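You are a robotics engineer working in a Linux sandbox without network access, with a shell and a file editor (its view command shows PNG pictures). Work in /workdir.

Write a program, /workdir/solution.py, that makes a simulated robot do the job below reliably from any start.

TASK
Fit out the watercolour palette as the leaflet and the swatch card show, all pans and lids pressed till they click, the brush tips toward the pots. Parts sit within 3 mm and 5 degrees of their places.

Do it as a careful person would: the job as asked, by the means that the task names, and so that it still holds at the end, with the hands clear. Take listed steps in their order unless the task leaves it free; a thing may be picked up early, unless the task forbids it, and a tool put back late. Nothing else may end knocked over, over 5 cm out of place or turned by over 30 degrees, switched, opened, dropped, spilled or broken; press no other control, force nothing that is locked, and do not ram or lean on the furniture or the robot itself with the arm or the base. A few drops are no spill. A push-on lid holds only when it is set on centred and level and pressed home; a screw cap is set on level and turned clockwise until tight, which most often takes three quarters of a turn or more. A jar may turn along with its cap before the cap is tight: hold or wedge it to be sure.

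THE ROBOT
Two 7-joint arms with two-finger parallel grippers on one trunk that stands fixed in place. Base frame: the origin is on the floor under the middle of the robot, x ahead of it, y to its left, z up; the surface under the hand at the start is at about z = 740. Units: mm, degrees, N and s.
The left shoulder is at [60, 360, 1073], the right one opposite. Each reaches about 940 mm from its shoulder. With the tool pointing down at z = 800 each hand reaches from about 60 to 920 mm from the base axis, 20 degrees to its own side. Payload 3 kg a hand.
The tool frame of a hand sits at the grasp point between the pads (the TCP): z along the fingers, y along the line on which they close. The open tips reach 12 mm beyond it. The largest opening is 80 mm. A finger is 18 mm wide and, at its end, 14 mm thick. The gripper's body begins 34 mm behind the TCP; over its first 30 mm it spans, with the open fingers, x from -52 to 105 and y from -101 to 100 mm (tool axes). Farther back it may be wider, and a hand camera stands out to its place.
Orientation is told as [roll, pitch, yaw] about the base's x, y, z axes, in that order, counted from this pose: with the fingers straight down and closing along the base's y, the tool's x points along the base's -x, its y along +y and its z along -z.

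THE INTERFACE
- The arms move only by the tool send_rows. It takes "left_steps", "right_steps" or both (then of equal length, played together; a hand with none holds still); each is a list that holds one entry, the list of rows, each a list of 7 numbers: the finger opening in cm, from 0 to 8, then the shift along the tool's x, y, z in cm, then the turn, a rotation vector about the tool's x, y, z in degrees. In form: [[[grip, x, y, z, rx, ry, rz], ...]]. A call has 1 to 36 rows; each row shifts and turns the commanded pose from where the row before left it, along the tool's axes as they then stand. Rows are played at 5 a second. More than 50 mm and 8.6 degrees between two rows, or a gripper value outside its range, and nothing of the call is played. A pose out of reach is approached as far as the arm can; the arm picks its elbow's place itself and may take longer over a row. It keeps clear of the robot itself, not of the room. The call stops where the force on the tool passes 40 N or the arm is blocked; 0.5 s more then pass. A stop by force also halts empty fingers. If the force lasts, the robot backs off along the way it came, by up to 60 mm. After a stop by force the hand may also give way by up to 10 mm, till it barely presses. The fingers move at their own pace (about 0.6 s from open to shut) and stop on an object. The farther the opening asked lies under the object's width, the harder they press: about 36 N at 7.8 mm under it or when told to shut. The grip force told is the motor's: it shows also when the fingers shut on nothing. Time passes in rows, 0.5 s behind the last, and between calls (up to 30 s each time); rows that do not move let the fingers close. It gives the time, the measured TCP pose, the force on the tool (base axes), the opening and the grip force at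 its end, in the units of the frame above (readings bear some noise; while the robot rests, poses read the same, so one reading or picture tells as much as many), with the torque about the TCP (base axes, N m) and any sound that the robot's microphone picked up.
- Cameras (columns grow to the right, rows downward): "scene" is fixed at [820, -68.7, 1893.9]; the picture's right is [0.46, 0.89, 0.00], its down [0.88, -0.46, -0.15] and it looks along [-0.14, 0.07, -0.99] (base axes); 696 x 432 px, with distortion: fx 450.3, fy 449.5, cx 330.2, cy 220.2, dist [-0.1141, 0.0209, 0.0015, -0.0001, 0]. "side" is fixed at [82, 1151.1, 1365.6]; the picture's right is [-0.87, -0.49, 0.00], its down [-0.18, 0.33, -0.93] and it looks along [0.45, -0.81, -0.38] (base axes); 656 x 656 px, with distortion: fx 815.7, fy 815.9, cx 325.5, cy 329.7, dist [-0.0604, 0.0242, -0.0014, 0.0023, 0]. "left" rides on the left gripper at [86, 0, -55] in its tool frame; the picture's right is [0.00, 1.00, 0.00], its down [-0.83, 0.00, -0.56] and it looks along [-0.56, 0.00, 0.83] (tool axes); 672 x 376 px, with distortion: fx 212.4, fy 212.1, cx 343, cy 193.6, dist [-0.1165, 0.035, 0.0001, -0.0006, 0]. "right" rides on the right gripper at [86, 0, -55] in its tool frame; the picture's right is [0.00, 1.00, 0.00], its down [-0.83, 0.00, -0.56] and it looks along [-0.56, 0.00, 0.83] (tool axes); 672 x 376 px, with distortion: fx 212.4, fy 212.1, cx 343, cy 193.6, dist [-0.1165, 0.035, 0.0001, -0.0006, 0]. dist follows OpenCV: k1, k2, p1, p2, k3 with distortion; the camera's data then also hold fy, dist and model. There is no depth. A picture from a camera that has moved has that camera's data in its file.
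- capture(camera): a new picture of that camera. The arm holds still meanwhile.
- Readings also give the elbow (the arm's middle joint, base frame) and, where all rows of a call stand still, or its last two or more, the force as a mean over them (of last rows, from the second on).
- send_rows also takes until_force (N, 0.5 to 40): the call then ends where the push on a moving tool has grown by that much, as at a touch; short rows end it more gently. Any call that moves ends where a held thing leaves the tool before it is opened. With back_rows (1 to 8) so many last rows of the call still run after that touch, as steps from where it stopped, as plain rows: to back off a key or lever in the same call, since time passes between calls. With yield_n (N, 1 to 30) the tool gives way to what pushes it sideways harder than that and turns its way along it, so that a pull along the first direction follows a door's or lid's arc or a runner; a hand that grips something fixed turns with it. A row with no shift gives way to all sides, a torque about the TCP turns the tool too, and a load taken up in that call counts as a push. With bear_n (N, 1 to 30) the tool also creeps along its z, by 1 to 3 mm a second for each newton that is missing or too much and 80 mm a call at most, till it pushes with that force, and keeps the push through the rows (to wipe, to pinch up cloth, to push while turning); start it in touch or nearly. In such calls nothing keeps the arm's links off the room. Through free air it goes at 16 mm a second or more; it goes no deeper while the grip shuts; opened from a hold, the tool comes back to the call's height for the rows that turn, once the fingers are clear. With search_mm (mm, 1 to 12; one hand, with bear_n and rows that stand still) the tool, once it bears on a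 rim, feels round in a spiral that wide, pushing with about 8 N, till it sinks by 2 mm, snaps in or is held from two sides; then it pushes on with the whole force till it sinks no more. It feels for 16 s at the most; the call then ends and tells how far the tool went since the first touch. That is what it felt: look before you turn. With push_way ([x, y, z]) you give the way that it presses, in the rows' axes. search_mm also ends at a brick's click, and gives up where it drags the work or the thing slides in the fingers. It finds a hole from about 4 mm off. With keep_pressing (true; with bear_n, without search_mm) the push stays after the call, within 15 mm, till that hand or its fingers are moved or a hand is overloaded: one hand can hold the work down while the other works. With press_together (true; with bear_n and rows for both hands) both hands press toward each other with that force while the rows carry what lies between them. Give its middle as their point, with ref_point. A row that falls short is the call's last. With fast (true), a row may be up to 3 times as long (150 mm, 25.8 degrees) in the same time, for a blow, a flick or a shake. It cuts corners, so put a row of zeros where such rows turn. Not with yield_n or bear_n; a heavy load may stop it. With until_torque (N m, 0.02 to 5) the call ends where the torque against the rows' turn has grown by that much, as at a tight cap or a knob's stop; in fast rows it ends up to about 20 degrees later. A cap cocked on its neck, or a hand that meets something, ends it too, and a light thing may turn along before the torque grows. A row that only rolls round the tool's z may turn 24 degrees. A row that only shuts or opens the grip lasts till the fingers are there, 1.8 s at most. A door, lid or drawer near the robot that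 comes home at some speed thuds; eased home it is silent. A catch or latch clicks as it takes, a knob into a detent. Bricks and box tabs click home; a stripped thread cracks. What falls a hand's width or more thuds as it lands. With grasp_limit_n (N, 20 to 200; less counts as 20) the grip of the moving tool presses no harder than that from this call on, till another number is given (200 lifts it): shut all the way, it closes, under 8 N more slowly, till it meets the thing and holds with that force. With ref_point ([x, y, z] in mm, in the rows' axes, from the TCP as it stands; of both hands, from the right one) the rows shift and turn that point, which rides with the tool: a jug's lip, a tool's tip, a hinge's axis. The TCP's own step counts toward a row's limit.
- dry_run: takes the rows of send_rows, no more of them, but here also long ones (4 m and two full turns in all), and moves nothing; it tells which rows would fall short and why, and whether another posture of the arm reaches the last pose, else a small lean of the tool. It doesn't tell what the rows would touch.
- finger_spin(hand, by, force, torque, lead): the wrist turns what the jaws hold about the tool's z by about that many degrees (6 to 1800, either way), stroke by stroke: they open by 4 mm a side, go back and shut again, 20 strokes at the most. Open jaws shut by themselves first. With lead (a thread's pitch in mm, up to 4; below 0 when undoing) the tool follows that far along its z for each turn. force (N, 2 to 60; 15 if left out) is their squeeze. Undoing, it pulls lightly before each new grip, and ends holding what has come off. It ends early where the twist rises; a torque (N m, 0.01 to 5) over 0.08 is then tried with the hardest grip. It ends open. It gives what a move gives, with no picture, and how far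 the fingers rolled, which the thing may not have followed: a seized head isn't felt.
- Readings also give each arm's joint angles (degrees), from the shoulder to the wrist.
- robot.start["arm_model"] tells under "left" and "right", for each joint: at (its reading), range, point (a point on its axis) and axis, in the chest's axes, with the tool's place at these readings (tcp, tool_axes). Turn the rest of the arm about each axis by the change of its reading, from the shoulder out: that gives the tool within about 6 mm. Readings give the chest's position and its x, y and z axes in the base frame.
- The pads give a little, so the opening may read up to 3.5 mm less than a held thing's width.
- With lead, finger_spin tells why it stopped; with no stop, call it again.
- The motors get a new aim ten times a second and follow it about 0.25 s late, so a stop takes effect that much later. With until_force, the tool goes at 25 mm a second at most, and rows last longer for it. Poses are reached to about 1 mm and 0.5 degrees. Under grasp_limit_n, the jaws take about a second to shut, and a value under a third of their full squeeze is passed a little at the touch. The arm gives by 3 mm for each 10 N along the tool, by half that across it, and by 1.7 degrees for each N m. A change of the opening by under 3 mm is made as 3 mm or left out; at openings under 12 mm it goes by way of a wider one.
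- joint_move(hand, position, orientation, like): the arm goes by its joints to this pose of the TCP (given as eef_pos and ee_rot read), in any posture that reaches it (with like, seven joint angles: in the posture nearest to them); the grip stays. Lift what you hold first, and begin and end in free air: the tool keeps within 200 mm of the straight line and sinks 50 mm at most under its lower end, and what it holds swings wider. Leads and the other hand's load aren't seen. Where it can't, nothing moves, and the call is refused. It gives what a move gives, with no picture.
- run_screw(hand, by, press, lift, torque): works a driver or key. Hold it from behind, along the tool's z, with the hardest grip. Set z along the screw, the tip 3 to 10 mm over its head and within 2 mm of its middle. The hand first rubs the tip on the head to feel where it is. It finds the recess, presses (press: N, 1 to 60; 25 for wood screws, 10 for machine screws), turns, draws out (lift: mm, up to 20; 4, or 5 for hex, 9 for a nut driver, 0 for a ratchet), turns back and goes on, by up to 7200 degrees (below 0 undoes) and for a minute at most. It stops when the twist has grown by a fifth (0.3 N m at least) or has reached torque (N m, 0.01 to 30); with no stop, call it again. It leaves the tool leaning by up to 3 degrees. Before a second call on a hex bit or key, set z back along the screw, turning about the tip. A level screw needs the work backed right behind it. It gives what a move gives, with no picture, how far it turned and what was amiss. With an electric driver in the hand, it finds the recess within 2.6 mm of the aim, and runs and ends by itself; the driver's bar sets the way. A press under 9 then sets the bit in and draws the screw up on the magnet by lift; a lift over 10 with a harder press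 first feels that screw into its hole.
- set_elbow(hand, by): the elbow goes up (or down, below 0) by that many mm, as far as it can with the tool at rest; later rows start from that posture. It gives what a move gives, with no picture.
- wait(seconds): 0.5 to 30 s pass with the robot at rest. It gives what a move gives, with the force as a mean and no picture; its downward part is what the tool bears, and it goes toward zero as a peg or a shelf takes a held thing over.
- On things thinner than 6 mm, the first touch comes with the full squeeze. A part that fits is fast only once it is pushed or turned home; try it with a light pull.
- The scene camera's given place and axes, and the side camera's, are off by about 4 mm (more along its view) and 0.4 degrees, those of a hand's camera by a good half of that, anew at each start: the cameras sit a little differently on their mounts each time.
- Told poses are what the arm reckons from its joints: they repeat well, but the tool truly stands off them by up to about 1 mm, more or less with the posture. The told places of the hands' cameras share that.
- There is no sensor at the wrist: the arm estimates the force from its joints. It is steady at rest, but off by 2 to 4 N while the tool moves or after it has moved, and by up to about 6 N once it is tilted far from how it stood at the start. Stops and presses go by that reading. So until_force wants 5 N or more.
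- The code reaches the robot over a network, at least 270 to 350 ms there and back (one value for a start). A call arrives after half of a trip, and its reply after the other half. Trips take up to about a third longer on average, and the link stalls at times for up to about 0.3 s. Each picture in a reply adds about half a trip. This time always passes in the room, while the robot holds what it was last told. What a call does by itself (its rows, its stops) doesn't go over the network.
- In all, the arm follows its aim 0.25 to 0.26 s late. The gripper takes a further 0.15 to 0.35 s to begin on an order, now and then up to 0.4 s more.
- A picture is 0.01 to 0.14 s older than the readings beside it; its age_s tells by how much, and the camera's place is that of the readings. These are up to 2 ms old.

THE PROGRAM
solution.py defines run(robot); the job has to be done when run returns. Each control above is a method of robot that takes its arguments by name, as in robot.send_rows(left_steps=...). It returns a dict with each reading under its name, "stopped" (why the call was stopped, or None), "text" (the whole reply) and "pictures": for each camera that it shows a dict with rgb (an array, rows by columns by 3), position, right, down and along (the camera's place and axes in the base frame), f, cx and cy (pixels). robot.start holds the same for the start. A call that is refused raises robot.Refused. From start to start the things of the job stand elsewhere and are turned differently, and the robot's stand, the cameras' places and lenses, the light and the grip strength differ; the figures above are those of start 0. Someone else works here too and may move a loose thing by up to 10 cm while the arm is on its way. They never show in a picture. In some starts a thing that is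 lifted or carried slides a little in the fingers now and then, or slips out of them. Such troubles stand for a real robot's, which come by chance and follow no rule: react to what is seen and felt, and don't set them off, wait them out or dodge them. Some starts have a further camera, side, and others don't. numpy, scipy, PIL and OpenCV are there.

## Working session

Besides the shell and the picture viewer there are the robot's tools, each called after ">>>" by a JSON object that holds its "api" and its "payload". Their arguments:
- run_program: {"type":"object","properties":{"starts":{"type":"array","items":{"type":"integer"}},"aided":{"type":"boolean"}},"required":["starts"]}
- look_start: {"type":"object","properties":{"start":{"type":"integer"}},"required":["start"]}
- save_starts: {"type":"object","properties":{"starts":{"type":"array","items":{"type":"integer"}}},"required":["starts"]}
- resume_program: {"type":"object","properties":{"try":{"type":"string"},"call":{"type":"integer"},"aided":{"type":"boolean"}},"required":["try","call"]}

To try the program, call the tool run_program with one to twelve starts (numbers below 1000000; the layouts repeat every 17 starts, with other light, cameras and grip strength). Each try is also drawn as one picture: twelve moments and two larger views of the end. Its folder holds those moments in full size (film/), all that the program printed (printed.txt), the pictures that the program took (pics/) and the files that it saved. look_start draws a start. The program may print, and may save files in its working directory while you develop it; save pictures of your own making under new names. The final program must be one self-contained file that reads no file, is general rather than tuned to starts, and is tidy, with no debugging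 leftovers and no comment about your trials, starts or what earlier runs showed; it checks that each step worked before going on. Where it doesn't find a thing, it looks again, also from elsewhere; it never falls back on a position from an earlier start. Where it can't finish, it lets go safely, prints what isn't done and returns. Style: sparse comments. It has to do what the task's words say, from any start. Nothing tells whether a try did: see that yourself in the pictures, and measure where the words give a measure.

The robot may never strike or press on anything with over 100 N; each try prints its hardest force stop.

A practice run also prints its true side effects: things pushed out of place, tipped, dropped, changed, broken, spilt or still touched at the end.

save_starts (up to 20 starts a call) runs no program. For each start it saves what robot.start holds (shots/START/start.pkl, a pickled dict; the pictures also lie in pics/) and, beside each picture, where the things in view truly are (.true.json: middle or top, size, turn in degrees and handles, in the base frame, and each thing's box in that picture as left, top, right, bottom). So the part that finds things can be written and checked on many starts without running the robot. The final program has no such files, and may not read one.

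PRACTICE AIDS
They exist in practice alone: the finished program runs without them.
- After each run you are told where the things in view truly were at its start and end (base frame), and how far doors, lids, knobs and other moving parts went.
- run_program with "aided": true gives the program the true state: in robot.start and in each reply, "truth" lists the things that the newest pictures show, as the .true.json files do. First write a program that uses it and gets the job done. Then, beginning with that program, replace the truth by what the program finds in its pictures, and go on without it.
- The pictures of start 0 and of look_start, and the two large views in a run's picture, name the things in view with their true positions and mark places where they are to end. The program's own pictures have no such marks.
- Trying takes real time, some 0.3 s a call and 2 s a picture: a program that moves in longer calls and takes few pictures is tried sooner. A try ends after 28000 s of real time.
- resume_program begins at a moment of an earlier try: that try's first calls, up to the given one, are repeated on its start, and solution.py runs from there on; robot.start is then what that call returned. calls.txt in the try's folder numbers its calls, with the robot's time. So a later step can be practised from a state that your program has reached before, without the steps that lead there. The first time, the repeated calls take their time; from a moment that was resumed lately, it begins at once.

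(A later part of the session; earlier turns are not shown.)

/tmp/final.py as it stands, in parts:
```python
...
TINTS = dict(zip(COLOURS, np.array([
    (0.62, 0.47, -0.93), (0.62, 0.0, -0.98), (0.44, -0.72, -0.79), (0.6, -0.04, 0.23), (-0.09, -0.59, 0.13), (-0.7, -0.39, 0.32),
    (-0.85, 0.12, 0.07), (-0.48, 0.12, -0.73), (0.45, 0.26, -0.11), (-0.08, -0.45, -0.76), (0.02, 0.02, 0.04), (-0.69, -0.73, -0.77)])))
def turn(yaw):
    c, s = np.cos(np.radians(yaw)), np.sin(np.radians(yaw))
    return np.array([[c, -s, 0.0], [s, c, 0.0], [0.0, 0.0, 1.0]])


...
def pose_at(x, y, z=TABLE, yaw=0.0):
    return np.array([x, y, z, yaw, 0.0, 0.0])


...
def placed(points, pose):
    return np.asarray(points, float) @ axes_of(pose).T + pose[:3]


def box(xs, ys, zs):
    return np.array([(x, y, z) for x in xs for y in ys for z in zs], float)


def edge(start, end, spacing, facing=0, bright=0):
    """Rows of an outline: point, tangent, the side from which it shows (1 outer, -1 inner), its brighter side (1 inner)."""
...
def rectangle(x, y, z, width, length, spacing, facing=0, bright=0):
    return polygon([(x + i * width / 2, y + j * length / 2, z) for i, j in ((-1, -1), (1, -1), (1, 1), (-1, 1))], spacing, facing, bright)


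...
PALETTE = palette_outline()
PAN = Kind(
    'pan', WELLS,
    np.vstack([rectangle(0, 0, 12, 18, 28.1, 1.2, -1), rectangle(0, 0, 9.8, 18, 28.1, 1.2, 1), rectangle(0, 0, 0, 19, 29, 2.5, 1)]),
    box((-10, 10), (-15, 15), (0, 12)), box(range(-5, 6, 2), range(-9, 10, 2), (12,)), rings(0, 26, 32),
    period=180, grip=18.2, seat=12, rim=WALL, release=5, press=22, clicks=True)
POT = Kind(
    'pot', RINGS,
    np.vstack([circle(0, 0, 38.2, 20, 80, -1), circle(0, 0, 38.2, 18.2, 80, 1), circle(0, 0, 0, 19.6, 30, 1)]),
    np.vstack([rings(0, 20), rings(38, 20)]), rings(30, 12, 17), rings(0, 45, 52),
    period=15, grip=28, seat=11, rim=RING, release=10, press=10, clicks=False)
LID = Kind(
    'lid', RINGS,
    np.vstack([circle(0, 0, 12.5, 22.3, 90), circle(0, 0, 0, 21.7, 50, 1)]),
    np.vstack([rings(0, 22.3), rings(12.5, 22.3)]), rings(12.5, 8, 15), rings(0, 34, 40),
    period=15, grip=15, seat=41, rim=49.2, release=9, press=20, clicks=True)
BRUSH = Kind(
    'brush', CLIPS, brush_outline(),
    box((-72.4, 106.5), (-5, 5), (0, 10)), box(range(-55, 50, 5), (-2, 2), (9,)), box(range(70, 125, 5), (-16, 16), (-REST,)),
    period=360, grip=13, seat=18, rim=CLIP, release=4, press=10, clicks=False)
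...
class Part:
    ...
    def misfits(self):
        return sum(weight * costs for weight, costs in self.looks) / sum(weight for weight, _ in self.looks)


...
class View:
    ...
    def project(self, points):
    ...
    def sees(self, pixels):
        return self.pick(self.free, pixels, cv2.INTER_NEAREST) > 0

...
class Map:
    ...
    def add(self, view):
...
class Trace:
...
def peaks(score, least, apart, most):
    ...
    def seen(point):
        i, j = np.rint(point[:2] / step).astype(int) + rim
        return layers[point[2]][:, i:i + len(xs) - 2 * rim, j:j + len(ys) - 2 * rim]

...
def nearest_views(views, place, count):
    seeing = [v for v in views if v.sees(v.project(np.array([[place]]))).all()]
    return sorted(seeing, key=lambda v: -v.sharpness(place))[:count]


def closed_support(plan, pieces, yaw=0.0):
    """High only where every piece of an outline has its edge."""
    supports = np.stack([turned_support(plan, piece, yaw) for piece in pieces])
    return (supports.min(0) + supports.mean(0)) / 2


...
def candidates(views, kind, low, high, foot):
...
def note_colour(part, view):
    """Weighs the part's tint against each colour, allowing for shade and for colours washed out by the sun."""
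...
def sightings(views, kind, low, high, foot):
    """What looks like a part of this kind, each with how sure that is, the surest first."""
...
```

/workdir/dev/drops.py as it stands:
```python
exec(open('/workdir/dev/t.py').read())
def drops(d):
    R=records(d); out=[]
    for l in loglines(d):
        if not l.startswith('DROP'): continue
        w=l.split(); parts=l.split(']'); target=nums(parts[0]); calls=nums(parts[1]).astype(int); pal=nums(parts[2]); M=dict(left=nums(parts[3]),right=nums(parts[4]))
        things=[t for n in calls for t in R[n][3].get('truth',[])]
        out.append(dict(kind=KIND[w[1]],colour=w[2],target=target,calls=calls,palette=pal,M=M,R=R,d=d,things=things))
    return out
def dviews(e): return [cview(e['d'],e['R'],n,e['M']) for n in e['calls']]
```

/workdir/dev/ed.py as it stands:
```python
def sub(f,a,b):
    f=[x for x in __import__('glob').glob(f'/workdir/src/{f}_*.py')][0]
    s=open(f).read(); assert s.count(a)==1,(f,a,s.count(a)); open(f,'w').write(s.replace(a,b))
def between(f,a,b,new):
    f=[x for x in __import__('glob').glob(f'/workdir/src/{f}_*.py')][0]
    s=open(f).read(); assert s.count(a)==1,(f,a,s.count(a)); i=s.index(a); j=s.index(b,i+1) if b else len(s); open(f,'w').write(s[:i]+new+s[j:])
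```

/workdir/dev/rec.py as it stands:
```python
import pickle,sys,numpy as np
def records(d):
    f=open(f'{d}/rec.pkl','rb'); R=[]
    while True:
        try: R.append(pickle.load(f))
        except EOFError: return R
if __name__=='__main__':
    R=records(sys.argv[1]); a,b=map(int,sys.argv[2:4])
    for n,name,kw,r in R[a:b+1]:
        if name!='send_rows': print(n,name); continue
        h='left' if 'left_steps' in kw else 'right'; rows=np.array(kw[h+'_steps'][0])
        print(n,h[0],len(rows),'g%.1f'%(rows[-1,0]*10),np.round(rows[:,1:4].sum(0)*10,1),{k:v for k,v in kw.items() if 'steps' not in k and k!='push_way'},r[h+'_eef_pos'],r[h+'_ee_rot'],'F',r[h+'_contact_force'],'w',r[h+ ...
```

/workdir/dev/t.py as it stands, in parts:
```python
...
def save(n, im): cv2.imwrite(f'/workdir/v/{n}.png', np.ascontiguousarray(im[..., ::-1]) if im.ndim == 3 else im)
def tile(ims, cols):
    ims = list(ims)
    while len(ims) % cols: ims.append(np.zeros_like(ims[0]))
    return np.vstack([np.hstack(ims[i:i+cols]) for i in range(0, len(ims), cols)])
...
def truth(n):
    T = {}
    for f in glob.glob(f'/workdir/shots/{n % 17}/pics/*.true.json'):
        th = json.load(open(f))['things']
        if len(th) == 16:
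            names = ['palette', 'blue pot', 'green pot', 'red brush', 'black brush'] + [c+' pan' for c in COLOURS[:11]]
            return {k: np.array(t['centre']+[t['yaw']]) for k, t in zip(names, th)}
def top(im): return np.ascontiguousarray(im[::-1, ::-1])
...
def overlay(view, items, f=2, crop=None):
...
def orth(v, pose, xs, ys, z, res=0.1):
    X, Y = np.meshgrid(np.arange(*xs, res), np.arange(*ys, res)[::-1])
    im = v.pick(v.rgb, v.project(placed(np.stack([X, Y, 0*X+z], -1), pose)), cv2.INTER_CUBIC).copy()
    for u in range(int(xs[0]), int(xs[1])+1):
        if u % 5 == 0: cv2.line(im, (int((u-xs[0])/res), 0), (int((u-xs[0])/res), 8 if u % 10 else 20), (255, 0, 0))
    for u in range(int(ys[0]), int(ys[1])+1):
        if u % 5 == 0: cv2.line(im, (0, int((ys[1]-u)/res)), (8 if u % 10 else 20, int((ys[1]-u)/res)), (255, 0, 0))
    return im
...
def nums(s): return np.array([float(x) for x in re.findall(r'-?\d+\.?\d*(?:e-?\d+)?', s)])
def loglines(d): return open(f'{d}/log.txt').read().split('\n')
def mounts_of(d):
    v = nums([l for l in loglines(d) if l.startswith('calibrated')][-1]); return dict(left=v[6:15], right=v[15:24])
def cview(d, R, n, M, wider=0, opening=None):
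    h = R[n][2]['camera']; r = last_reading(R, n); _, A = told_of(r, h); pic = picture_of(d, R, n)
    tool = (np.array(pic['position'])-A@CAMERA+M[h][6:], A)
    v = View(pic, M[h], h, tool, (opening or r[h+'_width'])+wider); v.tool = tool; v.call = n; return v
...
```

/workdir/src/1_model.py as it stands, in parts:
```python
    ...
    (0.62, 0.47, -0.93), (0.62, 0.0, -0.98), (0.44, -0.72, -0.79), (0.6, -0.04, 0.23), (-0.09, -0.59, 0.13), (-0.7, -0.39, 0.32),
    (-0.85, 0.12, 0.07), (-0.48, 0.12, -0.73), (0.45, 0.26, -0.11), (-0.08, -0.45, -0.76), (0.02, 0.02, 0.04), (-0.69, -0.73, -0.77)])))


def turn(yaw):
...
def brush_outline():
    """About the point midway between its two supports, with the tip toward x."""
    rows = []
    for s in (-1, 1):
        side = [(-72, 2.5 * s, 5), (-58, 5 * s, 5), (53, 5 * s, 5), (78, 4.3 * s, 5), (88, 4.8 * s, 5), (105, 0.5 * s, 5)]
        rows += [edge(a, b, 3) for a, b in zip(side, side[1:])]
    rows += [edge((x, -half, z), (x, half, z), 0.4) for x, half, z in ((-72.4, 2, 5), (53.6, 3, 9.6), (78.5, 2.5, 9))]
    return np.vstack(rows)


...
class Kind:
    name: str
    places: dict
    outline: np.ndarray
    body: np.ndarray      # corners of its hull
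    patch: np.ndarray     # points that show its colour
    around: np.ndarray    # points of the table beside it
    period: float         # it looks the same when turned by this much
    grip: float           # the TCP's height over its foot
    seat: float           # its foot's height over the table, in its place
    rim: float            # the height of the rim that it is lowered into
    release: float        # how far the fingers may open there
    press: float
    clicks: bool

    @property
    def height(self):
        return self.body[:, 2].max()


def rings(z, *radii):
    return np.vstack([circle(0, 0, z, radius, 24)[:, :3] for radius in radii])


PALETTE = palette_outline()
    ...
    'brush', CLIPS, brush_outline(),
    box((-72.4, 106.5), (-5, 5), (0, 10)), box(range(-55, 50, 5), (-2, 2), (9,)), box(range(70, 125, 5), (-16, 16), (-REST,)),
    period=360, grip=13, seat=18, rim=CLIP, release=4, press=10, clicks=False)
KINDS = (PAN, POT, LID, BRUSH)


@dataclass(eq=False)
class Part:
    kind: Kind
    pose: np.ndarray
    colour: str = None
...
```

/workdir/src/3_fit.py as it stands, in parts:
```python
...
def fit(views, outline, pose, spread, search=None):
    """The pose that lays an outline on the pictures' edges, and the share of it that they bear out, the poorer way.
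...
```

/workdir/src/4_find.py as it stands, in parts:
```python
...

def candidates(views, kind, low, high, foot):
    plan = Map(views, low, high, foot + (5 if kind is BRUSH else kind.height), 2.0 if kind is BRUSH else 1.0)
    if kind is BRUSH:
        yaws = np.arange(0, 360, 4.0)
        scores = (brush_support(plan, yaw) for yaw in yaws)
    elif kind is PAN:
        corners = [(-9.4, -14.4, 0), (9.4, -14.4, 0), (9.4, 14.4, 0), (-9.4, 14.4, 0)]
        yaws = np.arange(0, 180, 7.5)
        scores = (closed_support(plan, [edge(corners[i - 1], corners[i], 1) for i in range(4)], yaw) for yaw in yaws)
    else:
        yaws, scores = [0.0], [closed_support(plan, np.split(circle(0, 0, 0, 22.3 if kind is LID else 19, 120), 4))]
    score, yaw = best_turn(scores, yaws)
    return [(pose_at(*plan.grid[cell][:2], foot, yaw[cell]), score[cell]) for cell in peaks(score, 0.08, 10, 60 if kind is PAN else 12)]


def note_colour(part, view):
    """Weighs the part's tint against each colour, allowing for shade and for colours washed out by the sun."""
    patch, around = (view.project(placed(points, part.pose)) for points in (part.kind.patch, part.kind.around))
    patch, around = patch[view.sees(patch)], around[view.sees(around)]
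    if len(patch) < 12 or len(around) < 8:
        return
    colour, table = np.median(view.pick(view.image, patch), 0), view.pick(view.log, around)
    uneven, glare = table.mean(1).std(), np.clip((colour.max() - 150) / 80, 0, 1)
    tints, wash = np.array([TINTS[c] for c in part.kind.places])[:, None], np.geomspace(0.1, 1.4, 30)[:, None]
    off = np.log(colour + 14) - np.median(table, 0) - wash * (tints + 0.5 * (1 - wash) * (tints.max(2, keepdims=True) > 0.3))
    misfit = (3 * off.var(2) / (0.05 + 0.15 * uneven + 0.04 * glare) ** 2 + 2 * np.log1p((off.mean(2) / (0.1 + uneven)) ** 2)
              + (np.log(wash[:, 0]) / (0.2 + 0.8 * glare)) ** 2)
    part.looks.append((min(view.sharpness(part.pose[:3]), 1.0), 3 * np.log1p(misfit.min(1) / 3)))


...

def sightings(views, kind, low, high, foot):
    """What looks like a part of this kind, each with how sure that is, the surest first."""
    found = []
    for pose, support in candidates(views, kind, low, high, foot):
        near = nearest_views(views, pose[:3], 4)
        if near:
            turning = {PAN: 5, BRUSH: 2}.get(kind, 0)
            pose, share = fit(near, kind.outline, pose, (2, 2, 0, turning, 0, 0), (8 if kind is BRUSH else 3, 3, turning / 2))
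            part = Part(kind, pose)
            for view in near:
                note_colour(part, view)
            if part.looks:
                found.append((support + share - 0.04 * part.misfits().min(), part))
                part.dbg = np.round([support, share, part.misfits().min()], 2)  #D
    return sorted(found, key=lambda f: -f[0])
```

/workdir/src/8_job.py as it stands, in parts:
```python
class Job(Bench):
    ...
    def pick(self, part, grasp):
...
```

View /workdir/v/o.png

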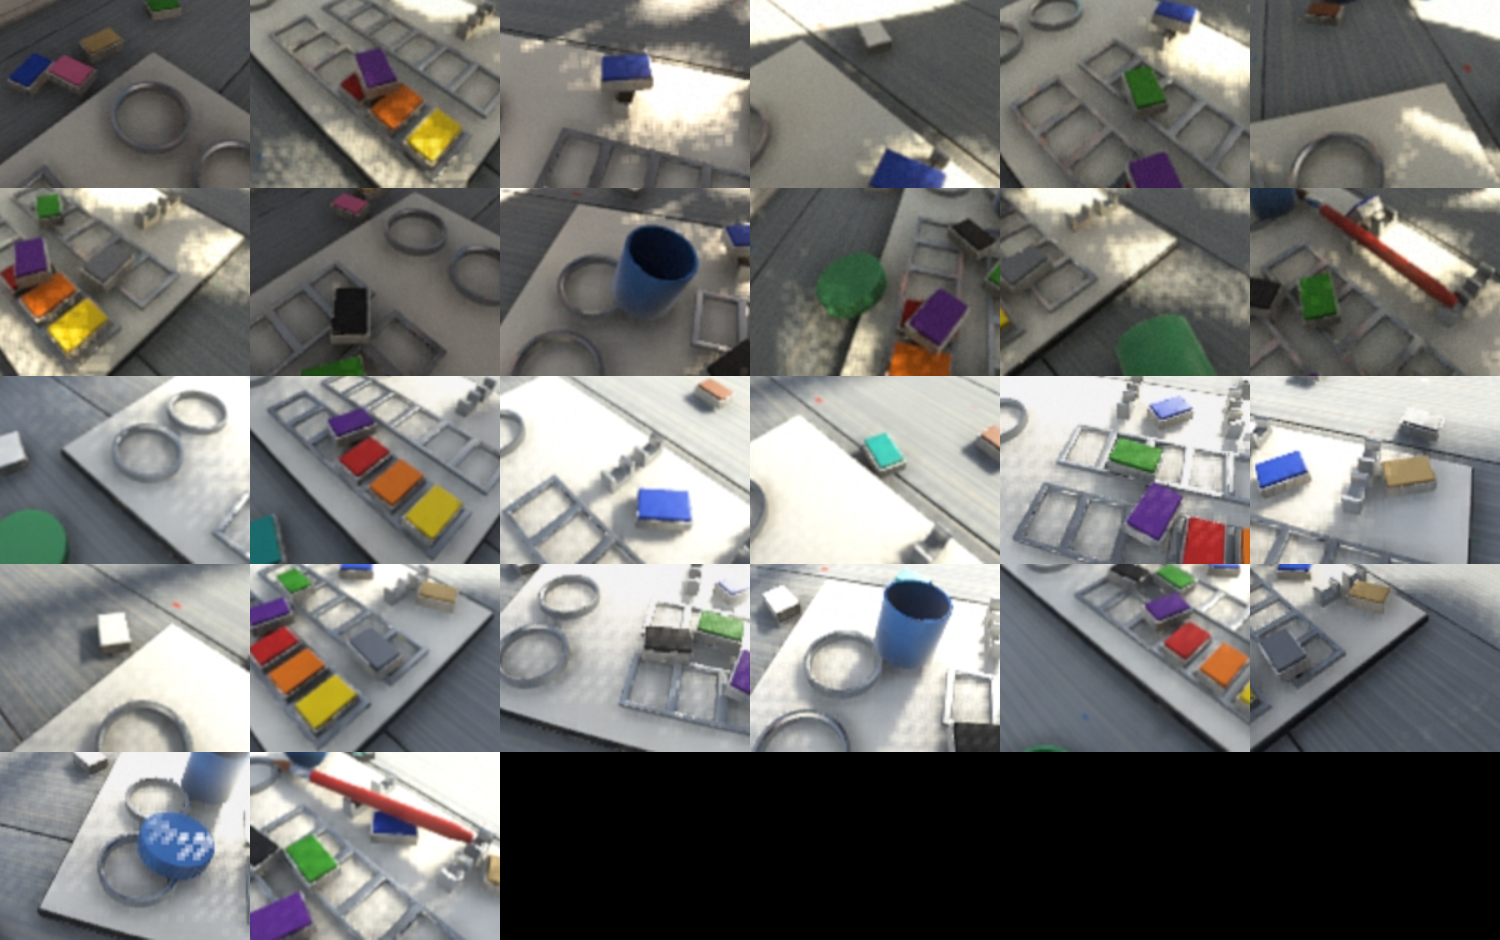

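```bash
cd /workdir; cat > /tmp/a.py <<'E'
exec(open('/workdir/dev/t.py').read())
print({tuple(t['size']) for n in range(17) for f in glob.glob(f'shots/{n}/pics/*.true.json') for t in json.load(open(f))['things']})
for d,n in (('013_start5',5),('013_start6',6),('014_start18',1),('014_start19',2),('014_start20',3)):
    T=truth(n); seen=set()
    for l in loglines('runs/'+d):
        if l.startswith('    confirm') and 'brush' in l:
            nm=' '.join(l.split()[1:3]); p=nums(l.split(']')[1])
            if nm in seen: continue
            seen.add(nm); print(d,nm,p[:4],'truth centre in my brush frame',((T[nm][:3]-p[:3])@turn(p[3])).round(1),l.split('moved')[1])
E
python /tmp/a.py; sed -n '/STEP red brush 858/,/STEP red brush 903/p' runs/014_start18/log.txt | grep -vE "slack|reply" | cut -c1-150
```

```text
{(20.0, 30.0, 12.0), (178.0, 10.0, 10.0), (290.0, 184.0, 26.0), (40.0, 40.0, 38.0)}
013_start5 red brush [827.46 305.08 753.   272.18] truth centre in my brush frame [19.1 -0.2  5. ]  [ 0.22  0.79  0.   -0.2 ] 0.68
013_start5 black brush [788.78 303.55 753.   272.2 ] truth centre in my brush frame [18.5 -1.5  5. ]  [ 1.65  0.8   0.   -0.05] 0.76
013_start6 red brush [804.25 289.44 753.   265.46] truth centre in my brush frame [19.6 -0.7  5. ]  [-0.71  0.33  0.    0.48] 0.66
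013_start6 black brush [764.8  292.51 753.   265.31] truth centre in my brush frame [19.7 -1.2  5. ]  [0.84 0.13 0.   0.  ] 0.66
014_start18 red brush [763.16 292.9  753.   268.3 ] truth centre in my brush frame [16.9  0.3  5. ]  [-0.   -1.13  0.    0.01] 0.59
014_start18 black brush [723.37 295.28 753.   268.19] truth centre in my brush frame [18.3  0.2  5. ]  [ 0.2  -0.14  0.   -0.19] 0.49
014_start19 red brush [804.91 330.2  753.   267.93] truth centre in my brush frame [18.2 -0.3  5. ]  [-0.37 -0.94  0.    0.01] 0.67
014_start19 black brush [765.51 332.24 753.   267.5 ] truth centre in my brush frame [19.3 -0.7  5. ]  [ 0.53 -0.45  0.   -0.31] 0.64
014_start20 red brush [715.38 184.85 753.   273.94] truth centre in my brush frame [17.9  0.4  5. ]  [0.47 0.67 0.   0.22] 0.68
014_start20 black brush [675.41 182.03 753.   273.59] truth centre in my brush frame [18.1  0.5  5. ]  [-0.52  0.3   0.    0.1 ] 0.61
STEP red brush 858.6 ('left', 0, 0, 0, array([593.07,  36.58, 758.  , 270.23]))
      move right [633.98 -97.53 920.   -43.97   1.27  -0.4 ] miss [-0.57 -0.7  -1.17] [-0.    0.07 -0.07]
      move right [ 600. -540.  920.    0.    0.    0.] miss [-1.48 -0.03 -1.47] [ 0.1 -0.2  0.1]
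      move left [763.16 294.03 851.   -91.71   0.     0.  ] miss [ 0.23 -0.62 -0.66] [ 0.2  -0.1   0.09]
    confirm red brush [447] [763.16 292.9  753.   268.3    0.     0.  ] moved [-0.   -1.13  0.    0.01] 0.59
      move left [763.16 292.9  798.   -91.7    0.     0.  ] miss [ 0.8  -0.44  0.34] [ 0.1 -0.2 -0. ]
      move left [763.16 292.9  766.   -91.7    0.     0.  ] miss [0.   0.66 0.34] [ 0.1 -0.1 -0. ]
    gripped 9.0 35.0 offset [-0.65  0.    8.34]
    in hand 452 [ 0.81 -0.4  -0.  ] 0.74
      move left [763.6  292.96 803.84 -91.7    0.2   -0.1 ] miss [ 0.2  -0.3  -0.35] [-0.2  0.1  0. ]
      move left [593.56  36.83 803.84 -89.77   0.     0.  ] miss [-0.25 -0.17 -1.25] [-0.2  -0.1  -0.07]
    in hand 455 [-1.01  0.54  0.  ] 0.73
    palette [455] [639.61  -0.44 740.19 270.29  -0.07  -0.12] 0.76
      move left [593.24  37.4  783.84 -89.71   0.     0.  ] miss [-0.26 -0.49 -0.3 ] [0.   0.   0.09]
    in hand 457 [0.76 0.56 0.  ] 0.74
    palette [455, 457] [639.67  -0.44 740.2  270.26  -0.11  -0.19] 0.69
      move left [593.27  37.05 780.34 -89.74   0.     0.  ] miss [0.27 0.26 0.75] [0.   0.   0.06]
      bear 7 {} [592.74  37.91 771.79 -89.8   -0.     0.  ] [1.8, 0.3, 1.1] False
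    first red brush off [-0.86 -0.53  0.47] 0.45
      bear 10 {} [592.74  37.51 771.29 -89.8    0.1    0.3 ] [1.2, -0.9, 10.4] False
    pressed red brush False -0.05
      bear 4.0 {} [592.34  37.61 771.39 -89.7    0.1    0.1 ] [2.4, -0.3, 4.0] False
      move left [592.34  37.61 803.05 -89.7    0.1    0.1 ] miss [-0.1   0.7  -0.86] [-0. -0. -0.]
      move left [592.31  37.84 832.19 -89.7    0.1    0.1 ] miss [-0.67  0.27 -0.3 ] [-0. -0.  0.]
    palette [465] [639.75  -0.13 740.1  270.26  -0.06  -0.08] 0.78
    review red brush [465] [-2.42  0.26  0.  ] 0.1 0.61
      move left [613.94  -0.9  820.   -60.   -20.     0.  ] miss [0.25 0.31 0.54] [-0.1  0.2  0. ]
      move left [613.94  75.33 820.    60.   -20.     0.  ] miss [-0.56 -0.34 -1.21] [ 0.2 -0.1  0. ]
    palette [467, 469] [639.49  -0.39 739.67 270.11   0.03  -0.08] 0.75
    review red brush [467, 469] [-2.74  0.31  0.  ] 0.16 0.6
STEP red brush 903.9 ('left', 0, 0, 0, array([490. ,  30. , 740. , -89.7]))
```

```bash
cd /workdir; cat > /tmp/a.py <<'E'
exec(open('/workdir/dev/t.py').read())
ims=[]
for d,ns in (('runs/014_start18',(530,532,585,587)),('runs/014_start19',(894,898))):
    R=records(d); M=mounts_of(d); L=loglines(d)
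    for i in range(0,len(ns),2):
        vs=[cview(d,R,n,M) for n in ns[i:i+2]]
        l=[l for l in L if l.startswith(f'    palette [{ns[i]}, {ns[i+1]}]')][0]; p=nums(l.split(']')[1])
        home=pose_at(*placed((-37.3,-46.6,18),p),p[3]); q,s=fit(vs,BRUSH.outline,home,(2,2,0,1,0,0),(4,4,0)); print((q-home)[:3]@turn(p[3]),s)
        for v in vs: ims.append(orth(v,q,(-85,120),(-10,10),5,0.14))
d='runs/014_start18';R=records(d); M=mounts_of(d)
for n in (465,): ims.append(orth(cview(d,R,n,M),pose_at(593.2,39.9,758,270.3),(-85,120),(-10,10),5,0.14))
save('o',np.vstack(ims))
E
python /tmp/a.py
```

```text
[0.69 0.05 0.  ] 0.6291630972826381
[0.48 0.58 0.  ] 0.5324702537431412
[-3.14  0.09  0.  ] 0.7405308413742914
```

View /workdir/v/o.png

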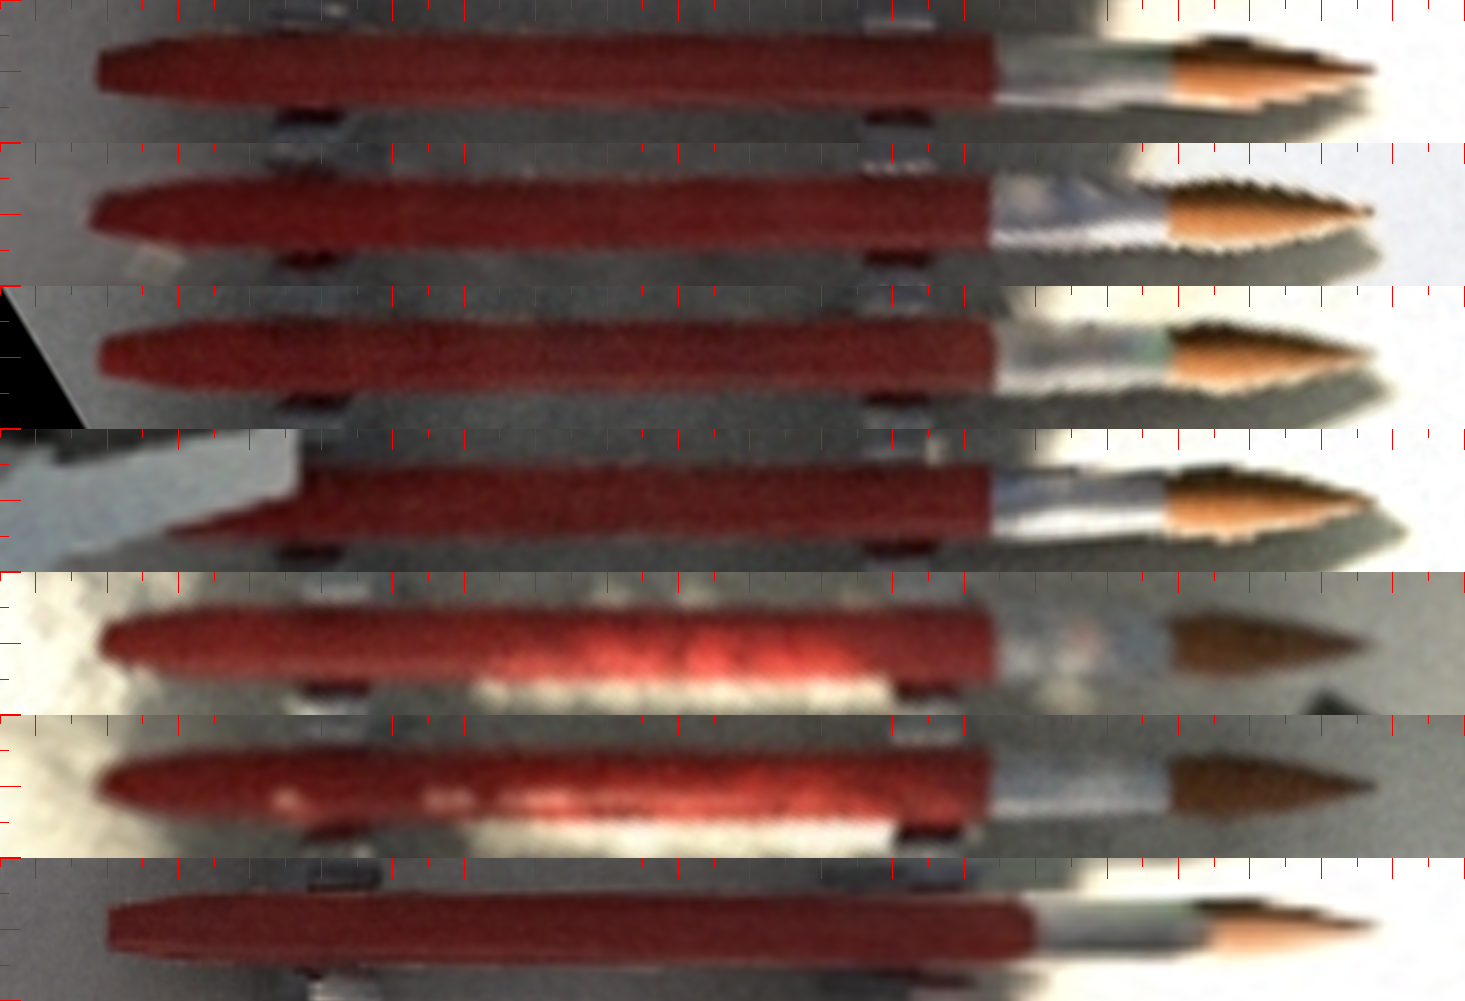

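```bash
cd /workdir; python - <<'E'
import pickle
s=pickle.load(open('shots/0/start.pkl','rb'))
m=s['arm_model']['right']
print(m if not isinstance(m,dict) else {k:v for k,v in m.items()})
E
cat > /tmp/a.py <<'E'
exec(open('/workdir/dev/drops.py').read())
E=drops('runs/015_start19')+drops('runs/015_start0')
ims=[]
for i,p in ((3,(553,-108,740,154)),(12,(709,-170,740,-18)),(18,(535,-169,740,-37))):
    e=E[i]; p=pose_at(*p)
    for v in dviews(e):
        c=v.project(p[:3]+(0,0,6)); ims.append(cv2.resize(top(cv2.getRectSubPix(v.rgb,(60,60),tuple(map(float,c)))),None,fx=4,fy=4,interpolation=cv2.INTER_CUBIC))
        a,b=(v.project(placed(q,p)) for q in (PAN.patch,PAN.around)); 
        if v.sees(a).all(): print(i,np.median(v.pick(v.log,a),0)-np.median(v.pick(v.log,b),0),np.median(v.pick(v.image,a),0))
save('o',tile(ims,5))
E
python /tmp/a.py
```

```text
{'at': [15.63, -7.23, 5.66, 141.71, 0.99, 45.43, 20.55], 'range': [[-164.0, 164.0], [-99.0, 99.0], [-164.0, 164.0], [6.0, 174.0], [-164.0, 164.0], [-33.0, 179.0], [-209.0, 119.0]], 'point': [[60.0, -360.0, 0.0], [60.0, -360.0, 0.0], [21.7, -370.7, 313.5], [97.9, -340.9, 323.8], [408.0, -223.2, 113.5], [408.0, -223.2, 113.5], [490.5, -192.3, 6.6]], 'axis': [[0.0, 0.0, 1.0], [-0.2694, 0.963, 0.0], [-0.1212, -0.0339, 0.9921], [-0.3623, 0.932, -0.0124], [0.6678, 0.2503, -0.701], [-0.351, 0.9364, -0.0001], [0.0011, 0.0003, -1.0]], 'slides': [False, False, False, False, False, False, False], 'tcp': [490.7, -192.3, -93.4], 'tool_axes': [[-1.0, 0.0, -0.0011], [0.0, 1.0, 0.0003], [0.0011, 0.0003, -1.0]]}
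3 [0.59 0.57 0.52] [157.54 156.   145.64]
3 [0.6  0.56 0.52] [130.05 128.87 121.19]
3 [0.01 0.02 0.06] [244.73 246.41 238.41]
3 [0.62 0.59 0.55] [137.78 135.97 126.97]
3 [0.63 0.6  0.54] [138.95 138.38 129.67]
12 [0.67 0.57 0.57] [205.26 209.7  212.26]
12 [0.62 0.58 0.57] [185.03 189.47 193.37]
12 [0.65 0.61 0.57] [165.8  168.99 170.9 ]
12 [0.71 0.64 0.61] [171.84 174.04 176.55]
12 [0.69 0.58 0.59] [147.79 150.81 154.03]
18 [0.46 0.46 0.47] [254.91 254.84 248.93]
18 [0.58 0.56 0.53] [253.95 250.79 238.97]
18 [0.53 0.51 0.53] [254.9  254.91 254.85]
18 [0.56 0.54 0.55] [254.57 254.26 253.7 ]
18 [0.63 0.61 0.59] [254.83 254.72 248.54]
```

View /workdir/v/o.png

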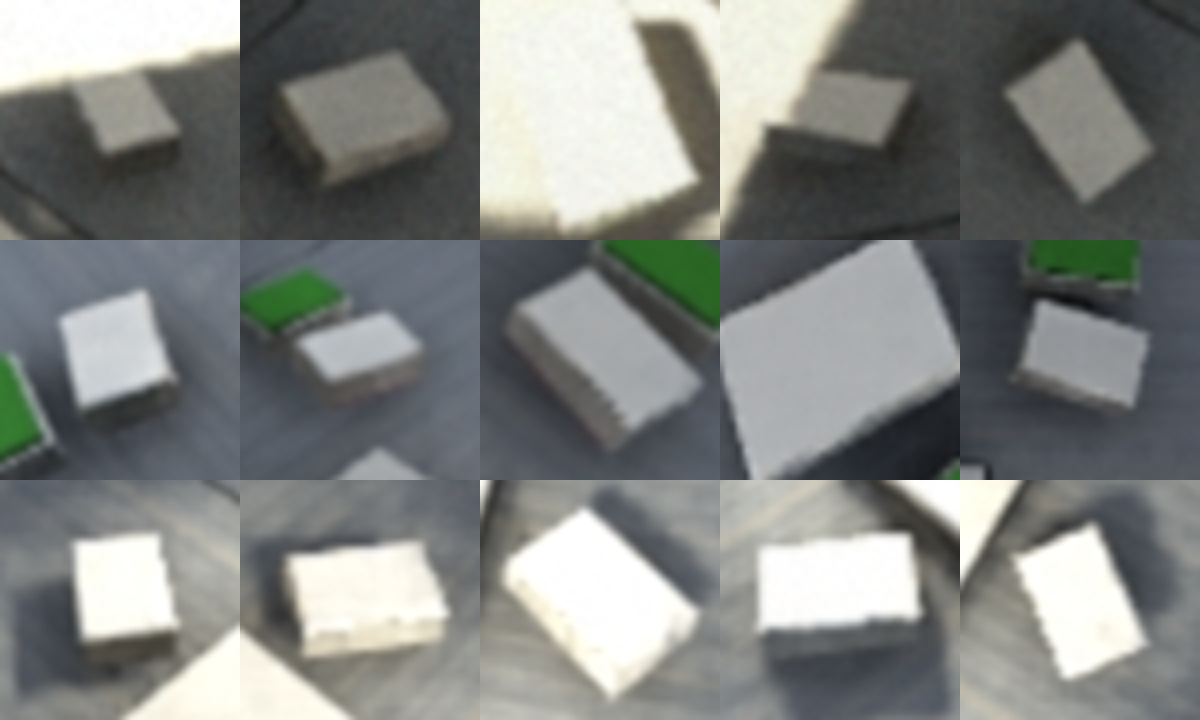

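```bash
cd /workdir
for d in runs/013_* runs/014_start18 runs/014_start20 runs/014_start19; do echo $d $(grep "^    palette" $d/log.txt | awk '{print $NF}' | sort -n | head -6); done; grep -B2 -A1 "TROUBLE 470" runs/014_start20/log.txt | cut -c1-150
cat > /tmp/e.py <<'E'
exec(open('/workdir/dev/ed.py').read())
# ---- model
sub(1,"side = [(-72, 2.5 * s, 5), (-58, 5 * s, 5), (53, 5 * s, 5), (78, 4.3 * s, 5), (88, 4.8 * s, 5), (105, 0.5 * s, 5)]",
      "side = [(-70.5, 2.7 * s, 5), (-55, 5 * s, 5), (53, 5 * s, 5), (78, 4.3 * s, 5), (88, 4.8 * s, 5), (106, 0.5 * s, 5)]")
sub(1,"((-72.4, 2, 5), (53.6, 3, 9.6), (78.5, 2.5, 9))","((-70.7, 2, 5), (53.8, 3, 9.6), (78.7, 2.5, 9))")
sub(1,"box((-72.4, 106.5), (-5, 5), (0, 10))","box((-70.7, 107.5), (-5, 5), (0, 10))")
sub(1,"""(-0.69, -0.73, -0.77)])))
""","""(-0.69, -0.73, -0.77)])))
WHITE = np.array([0.6, 0.57, 0.54])
""")
sub(1,"""    clicks: bool

    @property
    def height(self):
        return self.body[:, 2].max()
""","""    clicks: bool
    quarters: int = 0     # the quarter turns by which it has tumbled

    @property
    def height(self):
        return self.body[:, 2].max()

    @property
    def tints(self):
        return np.array([WHITE if self.quarters else TINTS[colour] for colour in self.places])
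""")
sub(1,"""KINDS = (PAN, POT, LID, BRUSH)
""","""KINDS = (PAN, POT, LID, BRUSH)
PAN_ON_SIDE = replace(
    PAN, outline=np.vstack([rectangle(0, 0, 20, 11.5, 29.6, 1.2), rectangle(0, 0, 0, 11.5, 29.6, 2.5, 1)]),
    body=box((-6, 6), (-15, 15), (0, 20)), patch=box((-2, 0, 2), range(-9, 10, 2), (20,)), grip=22, quarters=1)
PAN_FACE_DOWN = replace(
    PAN, outline=np.vstack([rectangle(0, 0, 12, 19.6, 29.6, 1.2), rectangle(0, 0, 1.5, 20, 30, 2.5, 1)]), quarters=2)
""")
# ---- finding
between(4,"    elif kind is PAN:","    else:\n        yaws, scores = [0.0]","""    elif kind.period == 180:
        corners = (kind.body.max(0) - 0.5) * [(-1, -1, 0), (1, -1, 0), (1, 1, 0), (-1, 1, 0)]
        yaws = np.arange(0, 180, 7.5)
        scores = (closed_support(plan, [edge(corners[i - 1], corners[i], 1) for i in range(4)], yaw) for yaw in yaws)
""")
sub(4,"def candidates(views, kind, low, high, foot):","def candidates(views, kind, low, high, foot, most):")
sub(4,"peaks(score, 0.08, 10, 60 if kind is PAN else 12)]","peaks(score, 0.08, 10, most)]")
sub(4,"""view.pick(view.log, around)
""","""view.pick(view.log, around) - WHITE * part.astray
""")
sub(4,"np.array([TINTS[c] for c in part.kind.places])[:, None]","part.kind.tints[:, None]")
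between(4,"def sightings(views, kind",None,'''def sightings(views, kind, low, high, foot, wanted):
    """What looks like a part of this kind, each with how sure it is to be of one of the wanted colours."""
    found = []
    for pose, support in candidates(views, kind, low, high, foot, 12 + 4 * wanted.sum()):
        near = nearest_views(views, pose[:3], 4)
        turning = {180: 5, 360: 2}.get(kind.period, 0)
        pose, share = fit(near, kind.outline, pose, (2, 2, 0, turning, 0, 0), (8 if kind is BRUSH else 3, 3, turning / 2))
        part = Part(kind, pose)
        for view in near:
            note_colour(part, view)
        if part.looks:
            found.append((support + share - 0.05 * part.misfits()[wanted].min(), part))
            part.dbg = np.round([support, share, part.misfits()[wanted].min()], 2)  #D
    return found
''')
E
python /tmp/e.py
```

```text
runs/013_start5 0.29 0.29 0.31 0.36 0.4 0.41
runs/013_start6 0.29 0.33 0.33 0.35 0.35 0.37
runs/014_start18 0.42 0.48 0.48 0.51 0.52 0.52
runs/014_start20 0.14 0.26 0.27 0.32 0.33 0.36
runs/014_start19 0.39 0.42 0.44 0.45 0.45 0.46
      slack left 470 [-0.69 -0.4   0.05] aim off [ 0.06 -0.05  0.2 ]
    palette [470] [ 644.12 -108.77  740.4   269.61   -0.03   -0.09] 0.14
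TROUBLE 470 the palette is not where it was
      reply 471 ['head pan, tilt: [2.8, 50.1]']
```

```bash
cd /workdir; grep -E "^    palette|^STEP" runs/014_start20/log.txt | grep -B1 -E " 0\.(1|2|3[0-3])[0-9]?$" | cut -c1-110; grep -E "^    palette \[4[456]" runs/014_start20/log.txt; cat > /tmp/a.py <<'E'
exec(open('/workdir/dev/t.py').read())
d='runs/014_start20'; R=records(d); M=mounts_of(d)
p=pose_at(644.6,-102.6,740,269.4)
ims=[overlay(cview(d,R,n,M,8),[(PALETTE,p)],1)[:, :] for n in (460,462,470,449)]
save('o',cv2.resize(tile(ims,2),None,fx=1.1,fy=1.1))
E
python /tmp/a.py
```

```text
    palette [188] [ 644.38 -104.84  739.49  269.38    0.08    0.  ] 0.36
    palette [188, 190] [ 644.29 -104.61  739.64  269.54    0.17    0.16] 0.32
--
STEP red brush 851.2 ('left', 0, 0, 0, array([598.13, -66.46, 758.  , 269.59]))
    palette [439] [ 644.31 -107.03  739.83  269.64    0.     -0.16] 0.27
    palette [439, 441] [ 644.21 -106.89  740.1   269.61   -0.05   -0.26] 0.33
    palette [449] [ 644.37 -107.    739.95  269.64   -0.01   -0.1 ] 0.26
--
    palette [460, 462] [ 644.09 -108.06  740.42  269.53   -0.12   -0.14] 0.44
    palette [470] [ 644.12 -108.77  740.4   269.61   -0.03   -0.09] 0.14
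    palette [449] [ 644.37 -107.    739.95  269.64   -0.01   -0.1 ] 0.26
    palette [460] [ 644.   -108.04  740.42  269.53   -0.06   -0.17] 0.38
    palette [460, 462] [ 644.09 -108.06  740.42  269.53   -0.12   -0.14] 0.44
```

View /workdir/v/o.png

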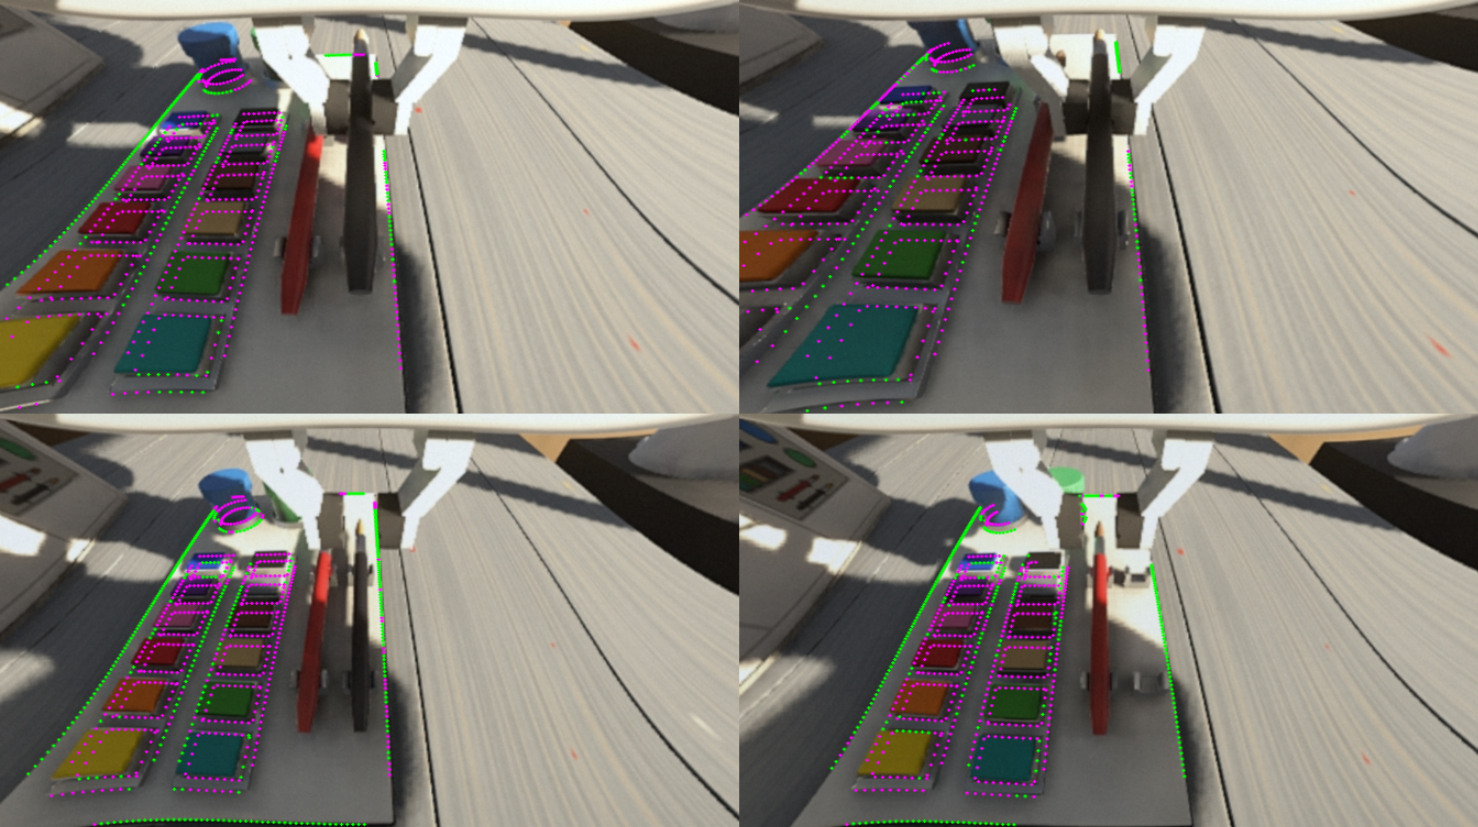

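```bash
cd /workdir; grep -E "^    palette|^STEP|^calibrated|^palette" runs/014_start20/log.txt | awk '/STEP/{printf "\n%s %s %s: ",$2,$3,$5; next} {gsub(/[][]/," "); if ($1=="calibrated") print; else printf "(%s %s %s) ", $(NF-6),$(NF-5),$NF}' | cut -c1-250
```

```text
(643.62 -103.74 0.43082904819557066) calibrated   645.27 -102.79  740.    269.65    0.      0.      0.25  1.04  0.12 -0.33  0.12  0.21  0.26  0.06  0.02   -0.23 -0.73 -2.83 -0.04  0.35 -0.03 -0.26 -0.06  0.05 
calibrated   645.25 -103.    740.    269.53    0.      0.     -0.36  0.66  0.83 -0.29 -0.01  0.21  0.93  0.89 -0.01    0.01 -0.23 -2.65 -0.04  0.37 -0.   -0.93 -0.89  0.09 

yellow pan ('right',: (644.97 -102.96 0.46) (644.89 -102.95 0.41) 
orange pan ('right',: (644.84 -103.23 0.41) (644.76 -103.21 0.38) 
red pan ('right',: 
red pan ('right',: (644.98 -103.63 0.38) (644.95 -103.69 0.37) 
pink pan ('left',: (644.05 -103.43 0.52) (644.04 -103.63 0.49) 
purple pan ('right',: (644.38 -104.84 0.36) (644.29 -104.61 0.32) 
blue pan ('right',: (644.42 -103.69 0.4) (644.38 -103.73 0.37) 
teal pan ('right',: (644.34 -103.6 0.56) (644.39 -103.72 0.47) 
green pan ('right',: (644.27 -103.51 0.49) (644.2 -103.33 0.41) 
beige pan ('right',: (644.4 -103.87 0.4) (644.44 -103.62 0.38) 
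brown pan ('left',: (644.62 -104.72 0.57) (644.51 -104.31 0.56) 
grey pan ('right',: (644.29 -103.57 0.51) (644.19 -103.62 0.39) 
black pan ('right',: (644.38 -103.62 0.42) (644.29 -103.42 0.38) 
blue pot ('right',: (644.51 -104.15 0.59) (644.37 -104.08 0.55) (644.55 -103.9 0.62) 
green pot ('right',: 
green pot ('right',: (644.39 -103.95 0.58) (644.51 -103.96 0.53) (644.37 -104.04 0.6) 
blue lid ('right',: (644.75 -104.06 0.51) (644.59 -104.09 0.48) 
green lid ('right',: (644.45 -103.87 0.66) (644.46 -104.09 0.64) 
red brush ('left',: (644.31 -107.03 0.27) (644.21 -106.89 0.33) (644.37 -107. 0.26) 
black brush ('left',: (644. -108.04 0.38) (644.09 -108.06 0.44) (644.12 -108.77 0.14) (644.43 -103.95 0.45634775334890665) (644.35 -103.94 0.49) 
black brush ('left',: 
black brush ('right',: (643.87 -103.69 0.57) (643.76 -103.7 0.58) (644.01 -103.73 0.52) (644.39 -104.04 0.65) (644.42 -103.78 0.71) (644.4 -104.04 0.66) (644.4 -104.04 0.66) (644.51 -104.28 0.71) (644.41 -104.03 0.67) (644.4 -104.04 0.66) (644.41 -10
red brush ('left',: 
red brush ('right',: (644.32 -103.49 0.64) (644.18 -103.6 0.68) (643.95 -103.74 0.55) (644.47 -103.91 0.62) (644.49 -103.9 0.68) (644.49 -103.92 0.68) (644.35 -104.22 0.71) (644.48 -103.91 0.67) (644.48 -103.9 0.68) (644.48 -103.93 0.68) (644.48 -103
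```

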